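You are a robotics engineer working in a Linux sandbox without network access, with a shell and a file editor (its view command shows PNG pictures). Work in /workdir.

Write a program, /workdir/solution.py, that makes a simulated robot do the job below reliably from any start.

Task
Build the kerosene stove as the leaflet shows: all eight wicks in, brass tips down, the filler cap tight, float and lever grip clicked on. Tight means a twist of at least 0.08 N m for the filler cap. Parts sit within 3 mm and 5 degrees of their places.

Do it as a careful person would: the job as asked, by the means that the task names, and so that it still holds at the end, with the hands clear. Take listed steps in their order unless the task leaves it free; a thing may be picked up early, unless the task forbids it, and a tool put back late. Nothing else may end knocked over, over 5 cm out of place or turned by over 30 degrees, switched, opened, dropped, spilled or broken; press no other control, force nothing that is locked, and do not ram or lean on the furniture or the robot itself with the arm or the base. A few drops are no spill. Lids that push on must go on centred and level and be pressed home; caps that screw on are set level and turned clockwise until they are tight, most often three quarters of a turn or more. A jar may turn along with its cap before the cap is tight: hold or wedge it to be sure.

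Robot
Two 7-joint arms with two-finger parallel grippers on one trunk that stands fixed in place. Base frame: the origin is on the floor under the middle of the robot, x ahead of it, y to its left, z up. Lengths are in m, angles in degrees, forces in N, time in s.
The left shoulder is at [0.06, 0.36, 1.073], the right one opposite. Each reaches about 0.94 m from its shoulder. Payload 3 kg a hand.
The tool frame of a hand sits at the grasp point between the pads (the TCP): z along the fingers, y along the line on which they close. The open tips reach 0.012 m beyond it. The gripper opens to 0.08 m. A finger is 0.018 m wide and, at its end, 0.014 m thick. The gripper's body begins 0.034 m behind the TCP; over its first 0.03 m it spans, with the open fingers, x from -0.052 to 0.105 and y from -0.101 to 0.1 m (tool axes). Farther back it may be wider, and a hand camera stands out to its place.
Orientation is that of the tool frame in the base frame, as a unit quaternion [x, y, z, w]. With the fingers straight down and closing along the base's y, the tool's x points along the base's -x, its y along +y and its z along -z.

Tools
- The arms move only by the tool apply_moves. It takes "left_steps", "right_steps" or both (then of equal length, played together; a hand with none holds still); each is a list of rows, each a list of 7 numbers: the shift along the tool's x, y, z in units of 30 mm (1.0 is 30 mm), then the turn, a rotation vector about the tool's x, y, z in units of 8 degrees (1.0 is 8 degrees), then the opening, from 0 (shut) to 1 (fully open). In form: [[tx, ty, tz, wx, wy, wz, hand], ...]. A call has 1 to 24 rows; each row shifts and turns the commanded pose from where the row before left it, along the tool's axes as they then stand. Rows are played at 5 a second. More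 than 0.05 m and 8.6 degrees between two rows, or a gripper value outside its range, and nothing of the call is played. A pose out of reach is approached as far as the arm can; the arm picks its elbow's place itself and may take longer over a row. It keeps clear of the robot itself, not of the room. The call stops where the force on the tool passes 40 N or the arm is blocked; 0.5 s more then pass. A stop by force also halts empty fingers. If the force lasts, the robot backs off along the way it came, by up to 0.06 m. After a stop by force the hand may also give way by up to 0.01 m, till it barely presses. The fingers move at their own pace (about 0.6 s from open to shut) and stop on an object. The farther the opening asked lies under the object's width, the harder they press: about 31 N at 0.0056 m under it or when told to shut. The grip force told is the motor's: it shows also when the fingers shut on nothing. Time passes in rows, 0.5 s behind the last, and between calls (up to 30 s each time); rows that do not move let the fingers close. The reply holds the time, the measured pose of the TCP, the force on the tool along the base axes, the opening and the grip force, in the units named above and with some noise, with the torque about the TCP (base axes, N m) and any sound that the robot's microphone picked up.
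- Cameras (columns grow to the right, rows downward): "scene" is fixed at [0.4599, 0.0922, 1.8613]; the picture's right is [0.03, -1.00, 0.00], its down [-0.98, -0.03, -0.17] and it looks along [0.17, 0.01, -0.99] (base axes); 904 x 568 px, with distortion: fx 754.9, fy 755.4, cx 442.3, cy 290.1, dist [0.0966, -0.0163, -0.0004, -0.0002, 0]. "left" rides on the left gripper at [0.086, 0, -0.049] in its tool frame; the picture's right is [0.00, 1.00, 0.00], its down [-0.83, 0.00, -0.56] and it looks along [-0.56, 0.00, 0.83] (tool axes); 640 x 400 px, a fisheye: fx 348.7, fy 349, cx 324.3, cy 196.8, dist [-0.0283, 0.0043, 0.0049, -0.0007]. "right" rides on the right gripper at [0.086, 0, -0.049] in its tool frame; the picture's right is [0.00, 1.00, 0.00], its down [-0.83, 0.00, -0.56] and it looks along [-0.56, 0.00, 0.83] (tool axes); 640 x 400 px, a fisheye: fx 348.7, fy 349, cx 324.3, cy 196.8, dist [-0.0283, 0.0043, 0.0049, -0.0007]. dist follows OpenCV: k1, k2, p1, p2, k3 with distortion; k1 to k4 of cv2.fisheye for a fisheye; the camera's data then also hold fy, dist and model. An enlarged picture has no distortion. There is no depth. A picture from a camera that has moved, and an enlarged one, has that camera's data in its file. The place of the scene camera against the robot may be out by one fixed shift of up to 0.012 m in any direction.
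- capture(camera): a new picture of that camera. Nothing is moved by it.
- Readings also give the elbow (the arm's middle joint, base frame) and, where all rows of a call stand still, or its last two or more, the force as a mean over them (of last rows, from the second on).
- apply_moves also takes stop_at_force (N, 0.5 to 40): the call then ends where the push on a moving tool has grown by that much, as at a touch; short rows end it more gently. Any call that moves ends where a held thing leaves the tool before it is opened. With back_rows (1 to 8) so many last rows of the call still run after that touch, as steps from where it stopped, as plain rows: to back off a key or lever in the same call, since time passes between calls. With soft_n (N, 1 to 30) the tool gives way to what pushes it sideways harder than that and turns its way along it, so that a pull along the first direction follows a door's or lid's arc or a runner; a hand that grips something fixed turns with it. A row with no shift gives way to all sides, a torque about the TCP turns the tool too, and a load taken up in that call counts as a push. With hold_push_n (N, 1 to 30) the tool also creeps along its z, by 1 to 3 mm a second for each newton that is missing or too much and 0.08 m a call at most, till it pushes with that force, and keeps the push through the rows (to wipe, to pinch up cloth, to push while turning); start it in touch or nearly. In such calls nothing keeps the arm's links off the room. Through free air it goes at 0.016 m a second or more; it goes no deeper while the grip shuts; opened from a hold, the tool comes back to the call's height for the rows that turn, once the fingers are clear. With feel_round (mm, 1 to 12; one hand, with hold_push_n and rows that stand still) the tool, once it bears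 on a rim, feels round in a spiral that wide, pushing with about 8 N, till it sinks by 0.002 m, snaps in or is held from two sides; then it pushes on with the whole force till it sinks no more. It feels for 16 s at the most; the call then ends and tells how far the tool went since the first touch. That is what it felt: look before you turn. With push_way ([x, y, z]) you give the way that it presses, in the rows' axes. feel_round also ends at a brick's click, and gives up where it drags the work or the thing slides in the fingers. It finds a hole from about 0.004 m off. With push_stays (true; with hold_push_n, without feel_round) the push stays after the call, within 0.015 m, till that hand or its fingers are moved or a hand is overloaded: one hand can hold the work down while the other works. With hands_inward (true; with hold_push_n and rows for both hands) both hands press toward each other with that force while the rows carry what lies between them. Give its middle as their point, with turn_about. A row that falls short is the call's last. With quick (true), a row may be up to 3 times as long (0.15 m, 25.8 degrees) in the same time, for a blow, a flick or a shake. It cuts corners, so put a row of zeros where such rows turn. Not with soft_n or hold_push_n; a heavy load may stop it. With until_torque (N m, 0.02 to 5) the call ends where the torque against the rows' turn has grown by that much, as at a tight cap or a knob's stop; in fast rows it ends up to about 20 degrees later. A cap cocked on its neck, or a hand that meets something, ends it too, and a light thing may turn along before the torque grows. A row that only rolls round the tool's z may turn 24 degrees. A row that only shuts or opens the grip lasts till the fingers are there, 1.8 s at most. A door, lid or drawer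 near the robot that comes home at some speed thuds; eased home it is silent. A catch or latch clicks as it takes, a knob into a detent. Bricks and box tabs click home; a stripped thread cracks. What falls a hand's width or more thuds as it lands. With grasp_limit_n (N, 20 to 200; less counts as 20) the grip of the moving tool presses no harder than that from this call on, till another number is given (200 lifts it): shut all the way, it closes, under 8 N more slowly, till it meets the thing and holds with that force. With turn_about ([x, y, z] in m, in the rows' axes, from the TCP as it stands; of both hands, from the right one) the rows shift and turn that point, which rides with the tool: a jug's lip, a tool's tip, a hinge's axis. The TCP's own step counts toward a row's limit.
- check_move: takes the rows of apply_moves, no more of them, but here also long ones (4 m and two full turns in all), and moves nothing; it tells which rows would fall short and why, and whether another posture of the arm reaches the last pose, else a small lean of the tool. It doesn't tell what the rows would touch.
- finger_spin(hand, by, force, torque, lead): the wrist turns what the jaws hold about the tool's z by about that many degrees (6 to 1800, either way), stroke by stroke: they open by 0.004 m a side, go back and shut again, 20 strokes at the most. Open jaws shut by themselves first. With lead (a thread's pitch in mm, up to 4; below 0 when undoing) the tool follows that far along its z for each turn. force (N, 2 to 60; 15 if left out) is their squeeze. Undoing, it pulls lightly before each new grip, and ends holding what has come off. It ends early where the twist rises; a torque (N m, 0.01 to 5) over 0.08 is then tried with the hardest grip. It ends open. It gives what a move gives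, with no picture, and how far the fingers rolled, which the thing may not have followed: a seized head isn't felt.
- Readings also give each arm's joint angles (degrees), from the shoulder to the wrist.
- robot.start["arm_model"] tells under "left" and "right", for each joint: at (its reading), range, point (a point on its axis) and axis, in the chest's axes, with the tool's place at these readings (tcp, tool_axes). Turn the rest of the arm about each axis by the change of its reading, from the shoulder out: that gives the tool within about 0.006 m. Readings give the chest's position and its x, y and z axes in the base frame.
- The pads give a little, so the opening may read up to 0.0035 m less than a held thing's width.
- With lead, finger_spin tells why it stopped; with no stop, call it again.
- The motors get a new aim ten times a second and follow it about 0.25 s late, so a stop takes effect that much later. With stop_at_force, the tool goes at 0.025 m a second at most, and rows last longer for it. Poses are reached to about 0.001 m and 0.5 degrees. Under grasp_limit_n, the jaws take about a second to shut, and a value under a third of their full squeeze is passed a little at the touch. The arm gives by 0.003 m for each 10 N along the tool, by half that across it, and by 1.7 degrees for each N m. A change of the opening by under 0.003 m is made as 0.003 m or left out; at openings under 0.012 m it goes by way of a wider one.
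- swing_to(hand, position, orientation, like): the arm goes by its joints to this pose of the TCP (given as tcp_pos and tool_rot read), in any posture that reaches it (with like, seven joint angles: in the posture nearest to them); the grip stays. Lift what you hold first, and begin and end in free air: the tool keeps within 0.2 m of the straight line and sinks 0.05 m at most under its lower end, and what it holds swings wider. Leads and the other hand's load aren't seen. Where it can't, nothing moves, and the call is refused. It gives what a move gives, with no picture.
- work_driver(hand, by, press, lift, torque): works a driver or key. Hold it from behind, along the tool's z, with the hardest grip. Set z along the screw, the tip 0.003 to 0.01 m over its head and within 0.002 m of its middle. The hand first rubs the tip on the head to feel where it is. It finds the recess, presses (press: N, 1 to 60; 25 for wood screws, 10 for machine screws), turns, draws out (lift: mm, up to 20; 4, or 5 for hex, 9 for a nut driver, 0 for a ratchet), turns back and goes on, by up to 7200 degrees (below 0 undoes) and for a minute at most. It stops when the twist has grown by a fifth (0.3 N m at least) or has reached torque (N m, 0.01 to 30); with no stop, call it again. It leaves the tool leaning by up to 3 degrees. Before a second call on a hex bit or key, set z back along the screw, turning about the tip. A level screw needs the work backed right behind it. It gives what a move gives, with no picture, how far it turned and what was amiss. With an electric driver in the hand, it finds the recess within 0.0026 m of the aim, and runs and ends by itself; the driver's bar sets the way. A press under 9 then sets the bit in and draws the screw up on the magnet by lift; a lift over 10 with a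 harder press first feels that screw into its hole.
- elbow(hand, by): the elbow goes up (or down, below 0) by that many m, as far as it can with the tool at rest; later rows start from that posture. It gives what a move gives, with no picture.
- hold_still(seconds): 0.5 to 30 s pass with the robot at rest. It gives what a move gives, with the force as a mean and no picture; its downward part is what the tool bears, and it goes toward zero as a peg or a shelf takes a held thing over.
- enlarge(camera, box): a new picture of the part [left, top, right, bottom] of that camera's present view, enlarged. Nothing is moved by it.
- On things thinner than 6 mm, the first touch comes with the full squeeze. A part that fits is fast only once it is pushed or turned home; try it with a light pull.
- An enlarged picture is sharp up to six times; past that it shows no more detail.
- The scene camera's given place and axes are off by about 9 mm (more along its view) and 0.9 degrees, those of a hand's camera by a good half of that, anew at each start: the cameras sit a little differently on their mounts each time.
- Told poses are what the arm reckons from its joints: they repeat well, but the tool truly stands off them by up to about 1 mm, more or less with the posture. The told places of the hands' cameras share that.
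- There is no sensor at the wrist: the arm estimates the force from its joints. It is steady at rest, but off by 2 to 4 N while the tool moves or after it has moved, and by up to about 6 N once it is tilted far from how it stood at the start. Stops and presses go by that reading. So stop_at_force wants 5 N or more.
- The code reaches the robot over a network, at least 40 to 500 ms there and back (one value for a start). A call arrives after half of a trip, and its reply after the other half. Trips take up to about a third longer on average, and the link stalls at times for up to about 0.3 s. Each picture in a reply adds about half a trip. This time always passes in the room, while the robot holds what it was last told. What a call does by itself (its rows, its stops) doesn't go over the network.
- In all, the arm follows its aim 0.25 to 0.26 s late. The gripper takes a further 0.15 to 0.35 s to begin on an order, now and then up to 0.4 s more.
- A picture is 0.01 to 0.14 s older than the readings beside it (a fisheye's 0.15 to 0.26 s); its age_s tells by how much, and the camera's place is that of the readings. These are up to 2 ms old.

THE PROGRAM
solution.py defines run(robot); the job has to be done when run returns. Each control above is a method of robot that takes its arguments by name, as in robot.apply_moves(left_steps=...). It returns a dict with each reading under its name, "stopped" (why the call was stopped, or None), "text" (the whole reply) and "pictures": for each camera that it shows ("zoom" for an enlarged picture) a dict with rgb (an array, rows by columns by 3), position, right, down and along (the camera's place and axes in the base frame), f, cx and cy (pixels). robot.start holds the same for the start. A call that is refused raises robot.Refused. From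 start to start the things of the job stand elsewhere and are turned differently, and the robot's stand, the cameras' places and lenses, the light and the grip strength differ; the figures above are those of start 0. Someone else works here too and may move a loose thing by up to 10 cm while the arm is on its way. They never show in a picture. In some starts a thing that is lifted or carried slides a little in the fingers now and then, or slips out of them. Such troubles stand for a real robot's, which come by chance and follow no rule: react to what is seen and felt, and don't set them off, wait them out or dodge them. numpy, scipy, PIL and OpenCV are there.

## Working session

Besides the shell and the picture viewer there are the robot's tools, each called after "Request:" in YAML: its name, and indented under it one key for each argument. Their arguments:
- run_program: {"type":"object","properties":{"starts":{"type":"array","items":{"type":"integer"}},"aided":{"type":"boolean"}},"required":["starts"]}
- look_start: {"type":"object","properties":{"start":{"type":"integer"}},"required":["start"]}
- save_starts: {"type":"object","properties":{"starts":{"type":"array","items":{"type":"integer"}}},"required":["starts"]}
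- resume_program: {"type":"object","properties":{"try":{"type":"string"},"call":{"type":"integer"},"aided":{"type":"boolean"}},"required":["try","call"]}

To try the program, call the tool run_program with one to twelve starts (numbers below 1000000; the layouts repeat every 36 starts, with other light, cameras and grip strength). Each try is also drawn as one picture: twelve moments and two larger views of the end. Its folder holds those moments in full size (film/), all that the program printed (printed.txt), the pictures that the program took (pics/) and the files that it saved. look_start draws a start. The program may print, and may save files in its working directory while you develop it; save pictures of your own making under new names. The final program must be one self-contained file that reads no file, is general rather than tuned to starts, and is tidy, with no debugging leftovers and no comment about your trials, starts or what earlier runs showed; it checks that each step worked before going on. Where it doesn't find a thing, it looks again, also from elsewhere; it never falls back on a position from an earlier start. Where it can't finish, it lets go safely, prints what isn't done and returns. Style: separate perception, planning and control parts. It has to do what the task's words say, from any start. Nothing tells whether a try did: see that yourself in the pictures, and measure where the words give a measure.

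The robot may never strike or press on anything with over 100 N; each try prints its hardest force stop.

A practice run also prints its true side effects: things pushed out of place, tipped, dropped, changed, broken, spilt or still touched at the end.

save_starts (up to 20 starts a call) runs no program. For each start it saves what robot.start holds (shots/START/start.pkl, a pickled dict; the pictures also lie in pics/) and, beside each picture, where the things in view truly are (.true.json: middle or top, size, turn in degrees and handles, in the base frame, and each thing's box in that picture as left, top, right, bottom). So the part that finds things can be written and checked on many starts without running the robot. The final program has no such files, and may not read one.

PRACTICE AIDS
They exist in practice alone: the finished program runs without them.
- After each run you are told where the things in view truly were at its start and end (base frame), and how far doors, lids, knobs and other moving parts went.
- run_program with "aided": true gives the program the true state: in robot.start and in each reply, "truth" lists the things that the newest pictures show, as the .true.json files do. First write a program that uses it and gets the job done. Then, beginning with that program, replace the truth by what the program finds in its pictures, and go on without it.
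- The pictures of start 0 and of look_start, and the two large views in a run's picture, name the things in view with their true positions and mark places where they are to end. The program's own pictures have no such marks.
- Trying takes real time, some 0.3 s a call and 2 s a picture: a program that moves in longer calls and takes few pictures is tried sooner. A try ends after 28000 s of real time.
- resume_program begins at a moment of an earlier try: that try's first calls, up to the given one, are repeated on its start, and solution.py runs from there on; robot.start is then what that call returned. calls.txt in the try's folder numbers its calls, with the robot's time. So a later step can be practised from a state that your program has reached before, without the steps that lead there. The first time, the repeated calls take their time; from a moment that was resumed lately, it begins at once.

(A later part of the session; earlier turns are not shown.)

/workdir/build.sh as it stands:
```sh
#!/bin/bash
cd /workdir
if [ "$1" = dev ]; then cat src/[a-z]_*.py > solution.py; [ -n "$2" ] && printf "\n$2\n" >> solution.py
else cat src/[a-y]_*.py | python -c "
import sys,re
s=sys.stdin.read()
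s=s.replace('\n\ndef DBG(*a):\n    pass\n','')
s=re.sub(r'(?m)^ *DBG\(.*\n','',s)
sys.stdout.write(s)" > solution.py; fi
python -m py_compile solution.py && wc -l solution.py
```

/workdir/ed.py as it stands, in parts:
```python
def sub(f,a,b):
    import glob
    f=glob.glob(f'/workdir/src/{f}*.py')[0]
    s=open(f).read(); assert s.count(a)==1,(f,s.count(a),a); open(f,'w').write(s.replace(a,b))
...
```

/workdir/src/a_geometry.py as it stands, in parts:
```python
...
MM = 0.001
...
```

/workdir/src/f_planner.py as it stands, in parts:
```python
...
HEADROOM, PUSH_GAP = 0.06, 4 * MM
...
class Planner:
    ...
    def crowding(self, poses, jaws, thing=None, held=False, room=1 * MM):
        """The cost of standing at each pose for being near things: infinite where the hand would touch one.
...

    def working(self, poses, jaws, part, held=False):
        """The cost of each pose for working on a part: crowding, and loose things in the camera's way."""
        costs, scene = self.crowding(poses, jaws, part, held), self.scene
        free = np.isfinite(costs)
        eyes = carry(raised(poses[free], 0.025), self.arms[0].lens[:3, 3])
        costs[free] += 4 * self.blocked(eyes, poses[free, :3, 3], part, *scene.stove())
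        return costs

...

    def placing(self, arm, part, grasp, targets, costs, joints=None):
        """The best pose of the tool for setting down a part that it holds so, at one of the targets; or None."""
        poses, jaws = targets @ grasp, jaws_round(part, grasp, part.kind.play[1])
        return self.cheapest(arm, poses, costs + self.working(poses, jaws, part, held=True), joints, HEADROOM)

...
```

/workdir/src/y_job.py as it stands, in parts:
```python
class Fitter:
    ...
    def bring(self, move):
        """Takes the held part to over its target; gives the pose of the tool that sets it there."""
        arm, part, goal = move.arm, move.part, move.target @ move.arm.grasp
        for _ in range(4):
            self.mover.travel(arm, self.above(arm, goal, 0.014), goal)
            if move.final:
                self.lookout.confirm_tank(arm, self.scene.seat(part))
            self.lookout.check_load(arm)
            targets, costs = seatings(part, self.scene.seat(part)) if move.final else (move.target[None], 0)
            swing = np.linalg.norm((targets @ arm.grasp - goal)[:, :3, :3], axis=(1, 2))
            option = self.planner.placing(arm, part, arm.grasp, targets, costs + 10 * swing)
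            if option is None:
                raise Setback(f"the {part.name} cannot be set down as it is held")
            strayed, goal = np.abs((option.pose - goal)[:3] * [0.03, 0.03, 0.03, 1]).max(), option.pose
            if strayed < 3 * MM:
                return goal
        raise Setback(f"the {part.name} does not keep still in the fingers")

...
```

```bash
cd /workdir && cat src/b_shapes.py src/c_vision.py; cat ed.py
```

```text
# ======================================================================================
# The things: their shapes (mm), their seats on the tank and where to hold them
# ======================================================================================

def tube(inside, outside, foot, top, at=(0, 0)):
    return Turned([(inside, foot), (outside, foot), (outside, top), (inside, top)], at)


def place(at, height):
    return shift(at[0] * MM, at[1] * MM, height * MM)


WICK_TUBES = [polar(42, 22.5 + 45 * k) for k in range(8)]
LEG_ANGLES = (0, 120, 240)
LEG_SOCKETS = [polar(85.7, a) for a in LEG_ANGLES]
NECK, FLOAT_SOCKET, LEVER_PIN = polar(84, 180), polar(84, -60), polar(114.1, 60)
RACK_HOLES = list(zip(*grid((-19, 19), (-57, -19, 19, 57))))

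TANK = Shape([
    Turned([(0, 0), (99, 0), (99, 51.5), (0, 51.5)], faint=(1,)),
    Turned([(0, 50), (70.1, 50), (70.1, 58.4), (60.7, 58.4), (60.7, 65.5), (48.5, 65.5), (48.5, 72.5),
            (28.1, 72.5), (28.1, 79.5), (0, 79.5)], faint=(1, 3, 5, 7)),
    *[tube(5.24, 6.4, 72, 84.5, at) for at in WICK_TUBES],
    *[tube(6.6, 8.4, 50, 59.6, at) for at in LEG_SOCKETS],
    tube(8.1, 9.6, 50, 63.6, NECK), tube(7.6, 9.85, 50, 64.3, FLOAT_SOCKET), tube(0, 3, 58, 69.3, LEVER_PIN),
    Block((70, 121), (-6, 6), (55, 58), yaw=60)])
RACK = Shape([Block((-34, 34), (-74, 74), (0, 45.3))], tint=(1, 1.5, 1.5))
MAT_THICKNESS, TALLEST = 10.6 * MM, 0.15
MAT = Shape([Block((-170, 170), (-439, 439), (-0.2, 0))], tint=(1, 1.5, 1.5))
LEAFLET_ROOM = Shape([Block((x, 600), (-700, 700), (0, 1.75 * (x - 170))) for x in range(185, 336, 25)])

WICK = Shape([Turned([(0, 0), (1.8, 0), (3.5, 5), (3.5, 91.7), (0, 91.7)], blunt=(1, 2))])
GRIP = Shape([Turned([(0, 14), (3.4, 14), (3.4, 1.3), (4.3, 0), (8.4, 0), (11.5, 4.6), (11.5, 19), (7.9, 23), (0, 23)],
                     faint=(1,), blunt=(5, 6))], tint=(0.5, 2, 0))
FLOAT = Shape([Turned([(0, 0), (4.9, 0), (6, 2.2), (6, 9.9), (11, 9.9), (11, 13.8), (0, 13.8)],
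                      faint=(3,), blunt=(1, 2, 4, 5)),
               Turned([(0, 13.8), (10, 13.8), (10, 24), (7, 27.7), (0, 27.7)], blunt=(2, 3), clear=True),
               Turned([(0, 20.5), (4.5, 20.5), (3.6, 24), (0, 24)], blunt=(1, 2))], tint=(1, 1.5, 0.5))
CAP = Shape([Turned([(0, 11), (11.3, 11), (11.3, 1.9), (12.4, 0), (15, 0), (15, 13), (14.2, 14), (0, 14)],
                    faint=(1,))], tint=(1, 1, 1.5))
THREAD_LENGTH, THREAD_DEGREES = 4 * MM, 720
INNER = Shape([tube(30.3, 32.4, 0, 90)])
OUTER = Shape([tube(50.3, 52.5, 0, 87)])
JACKET = Shape([tube(63.0, 65.2, 0, 82)])
PLATE = Shape([Turned([(0, 0), (28, 0), (30, 4.3), (30, 6), (37, 6), (37, 7.8), (7, 9.7), (7, 20), (0, 20)])])
STAND = Shape([tube(76, 92.8, 118.7, 123.2), *[tube(0, 4.5, 0, 118.7, at) for at in LEG_SOCKETS],
               *[Block((46.7, 91.8), (-2.3, 2.3), (123.2, 139.8), yaw=a) for a in LEG_ANGLES]], tint=(1, 0.3, 0.3))


def fingers(width, stroke=0.0):
    """The two fingers in the tool frame, with the room that they take in shutting by `stroke`."""
    gap, shut = width / MM / 2, (width - stroke) / MM / 2
    steps = [(0, 14.5, -6.5, 12), (8, 19, -12, -6.5), (8, 24, -17.5, -12), (8, 28, -34, -17.5)]
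    return Shape([Block((-9.3, 9.3), (side * (shut + inner), side * (gap + outer)), (back, front))
                  for side in (-1, 1) for inner, outer, back, front in steps])


PALM = Shape([Block((-half, half), (-101, 101), (back, front))
              for half, back, front in ((22, -48, -34), (25, -62, -48), (28, -77, -62), (32, -125, -77))])
WRIST = Shape([Block((-52, -22), (-21, 21), (-90, -43)), Block((71, 101), (-17, 17), (-65, -37), pitch=-34),
               Block((30, 70), (-15, 15), (-95, -55)), tube(0, 46, -280, -125)])
PAD_EDGES = [((8.7, 40.8, 9.7), (8.7, 52.5, 9.7)), ((8.7, 49.5, -4.6), (8.7, 49.5, 8.4)),
             ((8.7, 54.45, -3.6), (8.7, 54.45, 7.4)), ((8.7, 41, -5.4), (8.7, 47.5, -5.4)),
             ((-8.7, 40.8, -5.6), (-8.7, 47.5, -5.6)), ((-8, 48.4, -5.6), (7, 48.4, -5.6)),
             ((-8.7, 40.15, -5.1), (-8.7, 40.15, 0.4))]
PADS = Shape([Wire(*np.multiply(ends, (1, side, 1))) for side in (-1, 1) for ends in PAD_EDGES], tint=(1, 0.3, 0.3))
FULL_WIDTH, TIP, PAD_HALF, PAD_MIDDLE = 0.08, 12 * MM, 9.3 * MM, 2.75 * MM


@dataclass
class Kind:
    """A kind of part. Lengths are in mm, heights from the part's foot."""
    step: int               # its number in the leaflet
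    name: str
    shape: Shape
    seats: list             # its places, in the tank's frame
    lows: tuple             # how far down the fingertips come, the best first
    width: float            # its thickness between the pads
    play: tuple             # how much wider the jaws open to come round it, and to let it go
    drops: tuple            # the heights over its seat from which it may be let go, the best first
    wall: float = 0         # how far from its axis it is held
    sides: int = 0          # how many ways round it fits; 0 for any
    cues: tuple = ()        # the mixes of brightness, redness and yellowness that show a small part or a wick's tip
    colour: tuple = ()      # a small part's own redness and yellowness
    fixing: str = ""        # what is done to it on its seat
    carrier: str = ""       # the part that it sits on, if not the tank


RED, DARK, YELLOW, BRASS, WHITE = (0, 1, -0.3), (-1, 0, 0), (0, 0, 1), (0.2, -1.8, 1), (1, 0, -0.7)
KINDS = [
    Kind(2, "lever grip", GRIP, [place(LEVER_PIN, 58.1)], (5, 11), 23, (14, 10), (1.8, 5),
         cues=(RED,), colour=(0.9, 0.55), fixing="click"),
    Kind(2, "float", FLOAT, [place(FLOAT_SOCKET, 54.8)], (14.5,), 20.4, (14, 10), (2.6,),
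         cues=(RED, DARK), colour=(0.07, 0.09), fixing="click"),
    Kind(2, "filler cap", CAP, [place(NECK, 53.6)], (3.2, 6), 30, (12, 6), (4.3,),
         cues=(BRASS, YELLOW), colour=(0.28, 0.88), fixing="screw"),
    Kind(3, "wick", WICK, [place(at, 8.4) for at in WICK_TUBES], (76,), 7, (13, 10), (30, 40, 50),
         cues=(YELLOW,)),
    Kind(4, "inner sleeve", INNER, [place((0, 0), 72.4)], (71,), 65, (15, 10), (1.5,)),
    Kind(5, "outer sleeve", OUTER, [place((0, 0), 65.4)], (78,), 2.2, (12, 4), (2, 4, 6, 9, 13), wall=51.4),
    Kind(6, "heat jacket", JACKET, [place((0, 0), 58.4)], (72,), 2.2, (12, 5), (20, 23, 26), wall=64.1),
    Kind(7, "flame plate", PLATE, [place((0, 0), 156.4)], (10.5,), 14, (14, 10), (1.5,), carrier="inner sleeve"),
    Kind(8, "pot stand", STAND, [place((0, 0), 52.4)], (119,), 46.1, (14, 10), (2,), wall=69.75, sides=3)]

# ======================================================================================
# Perception
# ======================================================================================

LOGARITHM = np.log(np.arange(256, dtype=np.float32) + 14)
COLOUR_AXES = np.float32([[1 / 3, 1 / 3, 1 / 3], [1, -1, 0], [0.5, 0.5, -1]])     # brightness, redness, yellowness
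GRAIN = np.float32(1 / 4096)


def camera_pose(picture):
    axes = Rotation.from_matrix(np.stack([picture["right"], picture["down"], picture["along"]], 1))
    return frame(axes.as_matrix(), picture["position"])


class View:
    """An enlarged picture of a hand camera, with the camera's corrected pose."""

    def __init__(self, picture, tool, lens, mount, width):
        self.tool = frame((camera_pose(picture) @ inverse(lens))[:3, :3], tool[:3, 3])
        self.told = self.tool @ lens
        self.pose = self.told @ mount
        self.f, self.centre = picture["f"], np.array([picture["cx"], picture["cy"]])
        self.rgb = picture["rgb"]
        self.hidden_by = [(fingers(width), self.tool), (PALM, self.tool)]
        self.kept = {}          # the latest image and edge field, as whole numbers to save memory

    @property
    def eye(self):
        return self.pose[:3, 3]

    def project(self, points):
        local = (points - self.eye) @ self.pose[:3, :3]
        return self.centre + self.f * local[..., :2] / np.maximum(local[..., 2:], 1e-3)

    def rays(self, pixels):
        local = np.concatenate([(pixels - self.centre) / self.f, np.ones(pixels.shape[:-1] + (1,))], -1)
        return unit(local @ self.pose[:3, :3].T)

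    def pixel_size(self, points):
        return (points - self.eye) @ self.pose[:3, 2] / self.f

    def blur(self, points, tolerance):
        """The tolerance at the points in pixels."""
        return np.clip(tolerance / np.median(self.pixel_size(points)), 0.5, 12)

    def frames(self, pixels):
        return np.all((pixels > 3) & (pixels < np.array(self.rgb.shape[1::-1]) - 4), -1)

    def shows(self, points, others=()):
        """Which points are in the picture and not behind the hand or one of the (shape, pose) given."""
        seen = self.frames(self.project(points))
        for shape, pose in (*self.hidden_by, *others):
            back = inverse(pose)
            seen[seen] = ~shape.hides(carry(back, points[seen]), carry(back, self.eye))
        return seen

    def tinted(self, tint):
        if self.kept.get("tint") != tint:
            colour = cv2.transform(cv2.LUT(self.rgb, LOGARITHM), COLOUR_AXES * np.float32(tint)[:, None])
            self.kept = {"tint": tint, "image": np.int16(cv2.GaussianBlur(colour, (0, 0), 1.0) / GRAIN)}
        return self.kept["image"]

    def colours(self, pixels, tint=(1, 1, 1)):
        """Brightness, redness and yellowness at the pixels, weighed by the tint."""
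        return sample(self.tinted(tint), pixels) * GRAIN

    def edges(self, pixels, tint, blur):
        """The edge field at the pixels."""
        image, blur = self.tinted(tint), max(round(blur * 2) / 2, 0.6)
        if self.kept.get("blur") != blur:
            self.kept.update(blur=blur, field=np.int16(edge_field(image * GRAIN, blur) / GRAIN))
        return sample(self.kept["field"], pixels) * GRAIN


def sample(image, pixels):
    """The image at any array of pixel positions."""
    flat = pixels.reshape(-1, 2).astype(np.float32)
    padded = np.zeros((-(-len(flat) // 1024) * 1024 + 1024, 2), np.float32)
    padded[:len(flat)] = flat
    values = cv2.remap(image, padded.reshape(-1, 1024, 2), None, cv2.INTER_LINEAR, borderMode=cv2.BORDER_REPLICATE)
    return values.reshape(len(padded), -1)[:len(flat)].reshape(pixels.shape[:-1] + image.shape[2:])


def edge_field(image, blur):
    """For each pixel the cosine and sine of twice the direction across its edge, scaled by how clear that is."""
    gx, gy = cv2.Sobel(image, -1, 1, 0, scale=1 / 8), cv2.Sobel(image, -1, 0, 1, scale=1 / 8)
    tensor = np.stack([(gx * gx - gy * gy).sum(2), (2 * gx * gy).sum(2), (gx * gx + gy * gy).sum(2)], 2)
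    floor = max(4 * float(np.percentile(tensor[::4, ::4, 2], 30)), 0.008 ** 2)
    tensor = cv2.GaussianBlur(tensor, (0, 0), blur)
    return tensor[..., :2] / (tensor[..., 2:] + 2 * floor)


def visible_edges(view, shape, pose, others=()):
    """The edge points of a shape that a view shows, and their tangents, in the base frame."""
    spacing = max(shape.size / 25, 5 * view.pixel_size(carry(pose, shape.middle)))
    points, tangents = shape.edges(carry(inverse(pose), view.eye), spacing)
    points, tangents = carry(pose, points), tangents @ pose[:3, :3].T
    seen = view.shows(points, others)
    return points[seen], tangents[seen]


def edge_support(view, tint, points, tangents, blur):
    """From -1 to 1 for each point: how clearly the picture has an edge there that runs along the tangent."""
    pixels = view.project(points)
    along = unit(view.project(points + tangents * MM) - pixels)
    field = view.edges(pixels, tint, blur)
    dx, dy = along[..., 0], along[..., 1]
    return field[..., 0] * (dy ** 2 - dx ** 2) - field[..., 1] * 2 * dx * dy


def support(views, shape, pose, others=()):
    """The support of all edge points of a shape that the views show."""
    values = [np.zeros(0)]
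    for view in views:
        points, tangents = visible_edges(view, shape, pose, others)
        if len(points):
            values.append(edge_support(view, shape.tint, points, tangents, view.blur(points, 0.3 * MM)))
    return np.concatenate(values)


def score(views, shape, pose, others=()):
    """How well the views bear out a shape at a pose: near 0 where it is not, over 0.5 where it is."""
    values = support(views, shape, pose, others)
    return values.sum() / (len(values) + 5)


def evidence(views, shape, pose, moves, tolerance, others=()):
    """For each of a stack of small moves (in the base frame), how much speaks for the shape at the moved pose."""
    total = np.zeros(len(moves))
    for view in views:
        points, tangents = visible_edges(view, shape, pose, others)
        if len(points):
            step, blur = len(points) // 250 + 1, view.blur(points, tolerance)
            for some in batches(len(moves), 250):
                moved = carry(moves[some], points[::step])
                turned = tangents[::step] @ np.swapaxes(moves[some, :3, :3], 1, 2)
                total[some] += (edge_support(view, shape.tint, moved, turned, blur) - 0.3).sum(1) * step
    return total


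def best_move(views, shape, pose, moves, tolerance, others=()):
    """The pose after the one of the moves for which most speaks."""
    return moves[np.argmax(evidence(views, shape, pose, moves, tolerance, others))] @ pose


def nearest_edges(view, tint, points, tangents, reach):
    """For each point, the plane through the eye and the picture's edge beside it, and a weight for it."""
    pixels = view.project(points)
    along = unit(view.project(points + tangents * MM) - pixels)
    across = along[:, ::-1] * [1, -1]
    width = max(reach / np.median(view.pixel_size(points)), 1.5)
    steps = np.arange(-np.ceil(width) - 1, np.ceil(width) + 1.1, 0.5)
    line = pixels[:, None] + across[:, None] * steps[:, None]
    values = sum(view.colours(line + k * along[:, None], tint) for k in (-1.5, 0, 1.5)) / 3
    slope, steps = np.linalg.norm(values[:, 2:] - values[:, :-2], axis=2), steps[1:-1]
    crests = (slope[:, 1:-1] >= slope[:, :-2]) & (slope[:, 1:-1] > slope[:, 2:])
    merit = crests * np.sqrt(slope[:, 1:-1]) * np.exp(-0.7 * (steps[1:-1] / width) ** 2)
    row, best = np.arange(len(points)), np.argmax(merit, 1) + 1
    before, top, after = slope[row, best - 1], slope[row, best], slope[row, best + 1]
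    offset = steps[best] + np.clip(0.25 * (before - after) / np.minimum(before - 2 * top + after, -1e-9), -0.5, 0.5)
    found = pixels + across * offset[:, None]
    normals = unit(np.cross(view.rays(found), view.rays(found + along)))
    return normals, crests.any(1) * top ** 2 / (top ** 2 + 0.025 ** 2)


def refine(views, shape, pose, freedom, reaches, others=(), anchor=None):
    """Moves a pose till the shape's edges lie on the edges in the views.

    `freedom` tells how far it may stray along (mm) and about (degrees) the axes of the `anchor` frame;
    `reaches` (mm) are how far off an edge is sought in each round."""
    expected, anchor = pose, frame(position=pose[:3, 3]) if anchor is None else anchor
    stiffness = 1 / np.maximum(np.array(freedom) * np.repeat([MM, np.pi / 180], 3), 1e-7) ** 2
    back = inverse(anchor)
    for reach in np.array(reaches) * MM:
        planes = []
        for view in views:
            points, tangents = visible_edges(view, shape, pose, others)
            if len(points):
                normals, weights = nearest_edges(view, shape.tint, points, tangents, reach)
                noise = np.maximum(reach / 4, 0.6 * view.pixel_size(points))
                planes.append((carry(inverse(pose), points), normals @ anchor[:3, :3],
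                               normals @ (view.eye - anchor[:3, 3]), weights, noise))
        if not planes:
            break
        points, normals, levels, weights, noise = (np.concatenate(p) for p in zip(*planes))
        for _ in range(4):
            local = carry(back @ pose, points)
            miss = np.sum(local * normals, 1) - levels
            slopes = np.hstack([normals, np.cross(local, normals)])
            trust = weights / (noise ** 2 + miss ** 2) / 8
            strayed = untwist(back @ pose @ inverse(expected) @ anchor)
            step = np.linalg.solve((slopes.T * trust) @ slopes + np.diag(stiffness),
                                   -(slopes.T * trust) @ miss - stiffness * strayed)
            pose = anchor @ twist(strayed + step) @ back @ expected
    return pose
def sub(f,a,b):
    import glob
    f=glob.glob(f'/workdir/src/{f}*.py')[0]
    s=open(f).read(); assert s.count(a)==1,(f,s.count(a),a); open(f,'w').write(s.replace(a,b))
def between(f,a,b,new):
    import glob
    f=glob.glob(f'/workdir/src/{f}*.py')[0]
    s=open(f).read(); assert s.count(a)==1,(f,s.count(a),a); i=s.index(a); j=s.index(b,i+1) if b else len(s); open(f,'w').write(s[:i]+new+s[j:])
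```

```bash
cd /workdir && cp -r src tmp/src_027 && python - <<'E'
from ed import *
sub('f','def working(self, poses, jaws, part, held=False):','def working(self, poses, jaws, part, held=False, room=1 * MM):')
sub('f','costs, scene = self.crowding(poses, jaws, part, held), self.scene','costs, scene = self.crowding(poses, jaws, part, held, room), self.scene')
sub('f','def placing(self, arm, part, grasp, targets, costs, joints=None):','def placing(self, arm, part, grasp, targets, costs, joints=None, room=1 * MM):')
sub('f','costs + self.working(poses, jaws, part, held=True), joints, HEADROOM)','costs + self.working(poses, jaws, part, True, room), joints, HEADROOM)')
sub('y','targets, costs + 10 * swing)','targets, costs + 10 * swing, room=0.3 * MM)')
E
./build.sh dev && cat src/z_dev.py | head -120; free -m
```

```text
2405 solution.py


# ---------------------------------------------------------------- development only
import os, pickle, time, json, builtins, traceback, sys
cv2.setNumThreads(1)
_LOG = sys.stdout if "OFFLINE" in globals() else open("log.txt", "w")
_REC = []
TRUTH = {}


def note(*a):
    builtins.print(*a, file=_LOG, flush=True)


def print(*a):
    note("##", *a)
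    builtins.print(*a)


def six(p):
    return (untwist(p) * [1e3, 1e3, 1e3, 57.3, 57.3, 57.3]).round(1).tolist()


NAMES = {"wick": "stove wick", "float": "oil float"}


def vs_truth(part, pose):
    seen = TRUTH.get(NAMES.get(part.name, part.name))
    if not seen or pose is None:
        return ""
    m = carry(pose, part.shape.middle)
    t = min(seen[max(seen)], key=lambda t: np.linalg.norm(m - t["centre"]))
    return f"[true{max(seen) - len(_REC) + 1}: err {((m - t['centre']) * 1e3).round(1).tolist()} tilt {t['tilt']} vs {lean(pose):.1f}]"


def tl(p):
    return f"{heading(p):.0f}/{np.degrees(np.arcsin(p[2, 0])):.0f}"


def DBG(*a):
    r = lambda v: np.round(v, 2).tolist()
    if isinstance(a[0], Thing):
        thing, scores, poses = a
        if thing.shape is not WICK or thing.pose is None:
            note("FOUND", thing.name, r(scores), [round(float(lean(p))) for p in poses], None if thing.pose is None else r(thing.middle * 1e3), vs_truth(thing, thing.pose))
    elif a[0] == "calibrated":
        note("CAL", a[1], six(a[2]), six(a[3]), r(a[4] * 1e3), a[5] is not None)
    elif a[0] in ("confirm", "tank", "held", "seat"):
        thing, pose, value = a[1:4]
        d = "" if pose is None else f"moved {np.round((carry(pose, thing.shape.middle) - thing.middle) * 1e3, 1).tolist()} by {angle_between(pose[:3, 2], thing.pose[:3, 2]):.1f} yaw {wrapped(heading(pose) - heading(thing.pose)):.1f}"
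        note(a[0].upper(), thing.name, r(value), a[4:], d, vs_truth(thing, pose))
    elif a[0] == "move":
        m = a[2]
        note("MOVE", a[1].name, m and (f"SHOVE {m.arm.hand} {m.cost:.1f} {r(m.move * 1e3)} {tl(m.start)} w{m.width}" if isinstance(m, Shove) else f"{m.part.name} {m.arm.hand} {m.cost:.1f} {tl(m.pick)}>{tl(m.target @ m.grasp)} final={m.final}"))
    else:
        note(a[0].upper(), *[r(v) if isinstance(v, (np.ndarray, float)) else v for v in a[1:]])


_JOB, _STATE = [], {}
_job_init = Job.__init__


def _init(self, robot):
    _job_init(self, robot)
    _JOB.append(self)


Job.__init__ = _init


def all_things(scene):
    return [scene.tank, scene.rack, scene.mat, *scene.parts]


def snapshot():
    if not _JOB:
        return None
    job = _JOB[-1]
    things = all_things(job.scene)
    return dict(things=[(None if t.pose is None else t.pose.copy(), t.fitted) for t in things], unseen=job.scene.unseen,
                arms=[(a.mount.copy(), a.offset.copy(), things.index(a.load) if a.load else None, a.grasp, a.lens, a.opening) for a in job.arms])


def restore(job, state):
    things = all_things(job.scene)
    for t, (pose, fitted) in zip(things, state["things"]):
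        t.pose, t.fitted, t.placed = pose, fitted, fitted
    job.scene.unseen = state["unseen"]
    for a, (mount, offset, load, grasp, lens, opening) in zip(job.arms, state["arms"]):
        a.mount, a.offset, a.load, a.grasp, a.lens, a.opening = mount, offset, None if load is None else things[load], grasp, lens, opening


_FILE = None if "OFFLINE" in globals() else open("rec.pkl", "wb")


def keep(entry):
    pickle.dump(entry, _FILE)
    _FILE.flush()
    _REC.append(None)


def load_rec(path):
    f, rec = open(path, "rb"), []
    with suppress(EOFError):
        while True:
            entry = pickle.load(f)
            rec += entry if isinstance(entry, list) else [entry]
    return rec


class Tap:
    def __init__(self, robot):
        self._r, self.start, self.Refused, self._t = robot, robot.start, robot.Refused, time.process_time()
        keep(("start", {}, robot.start))

    def __getattr__(self, name):
        def call(**kw):
            cpu = time.process_time() - self._t
            try:
                r = getattr(self._r, name)(**kw)
               total        used        free      shared  buff/cache   available
Mem:            3984         278        3772          13         116        3706
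Swap:              0           0           0
```

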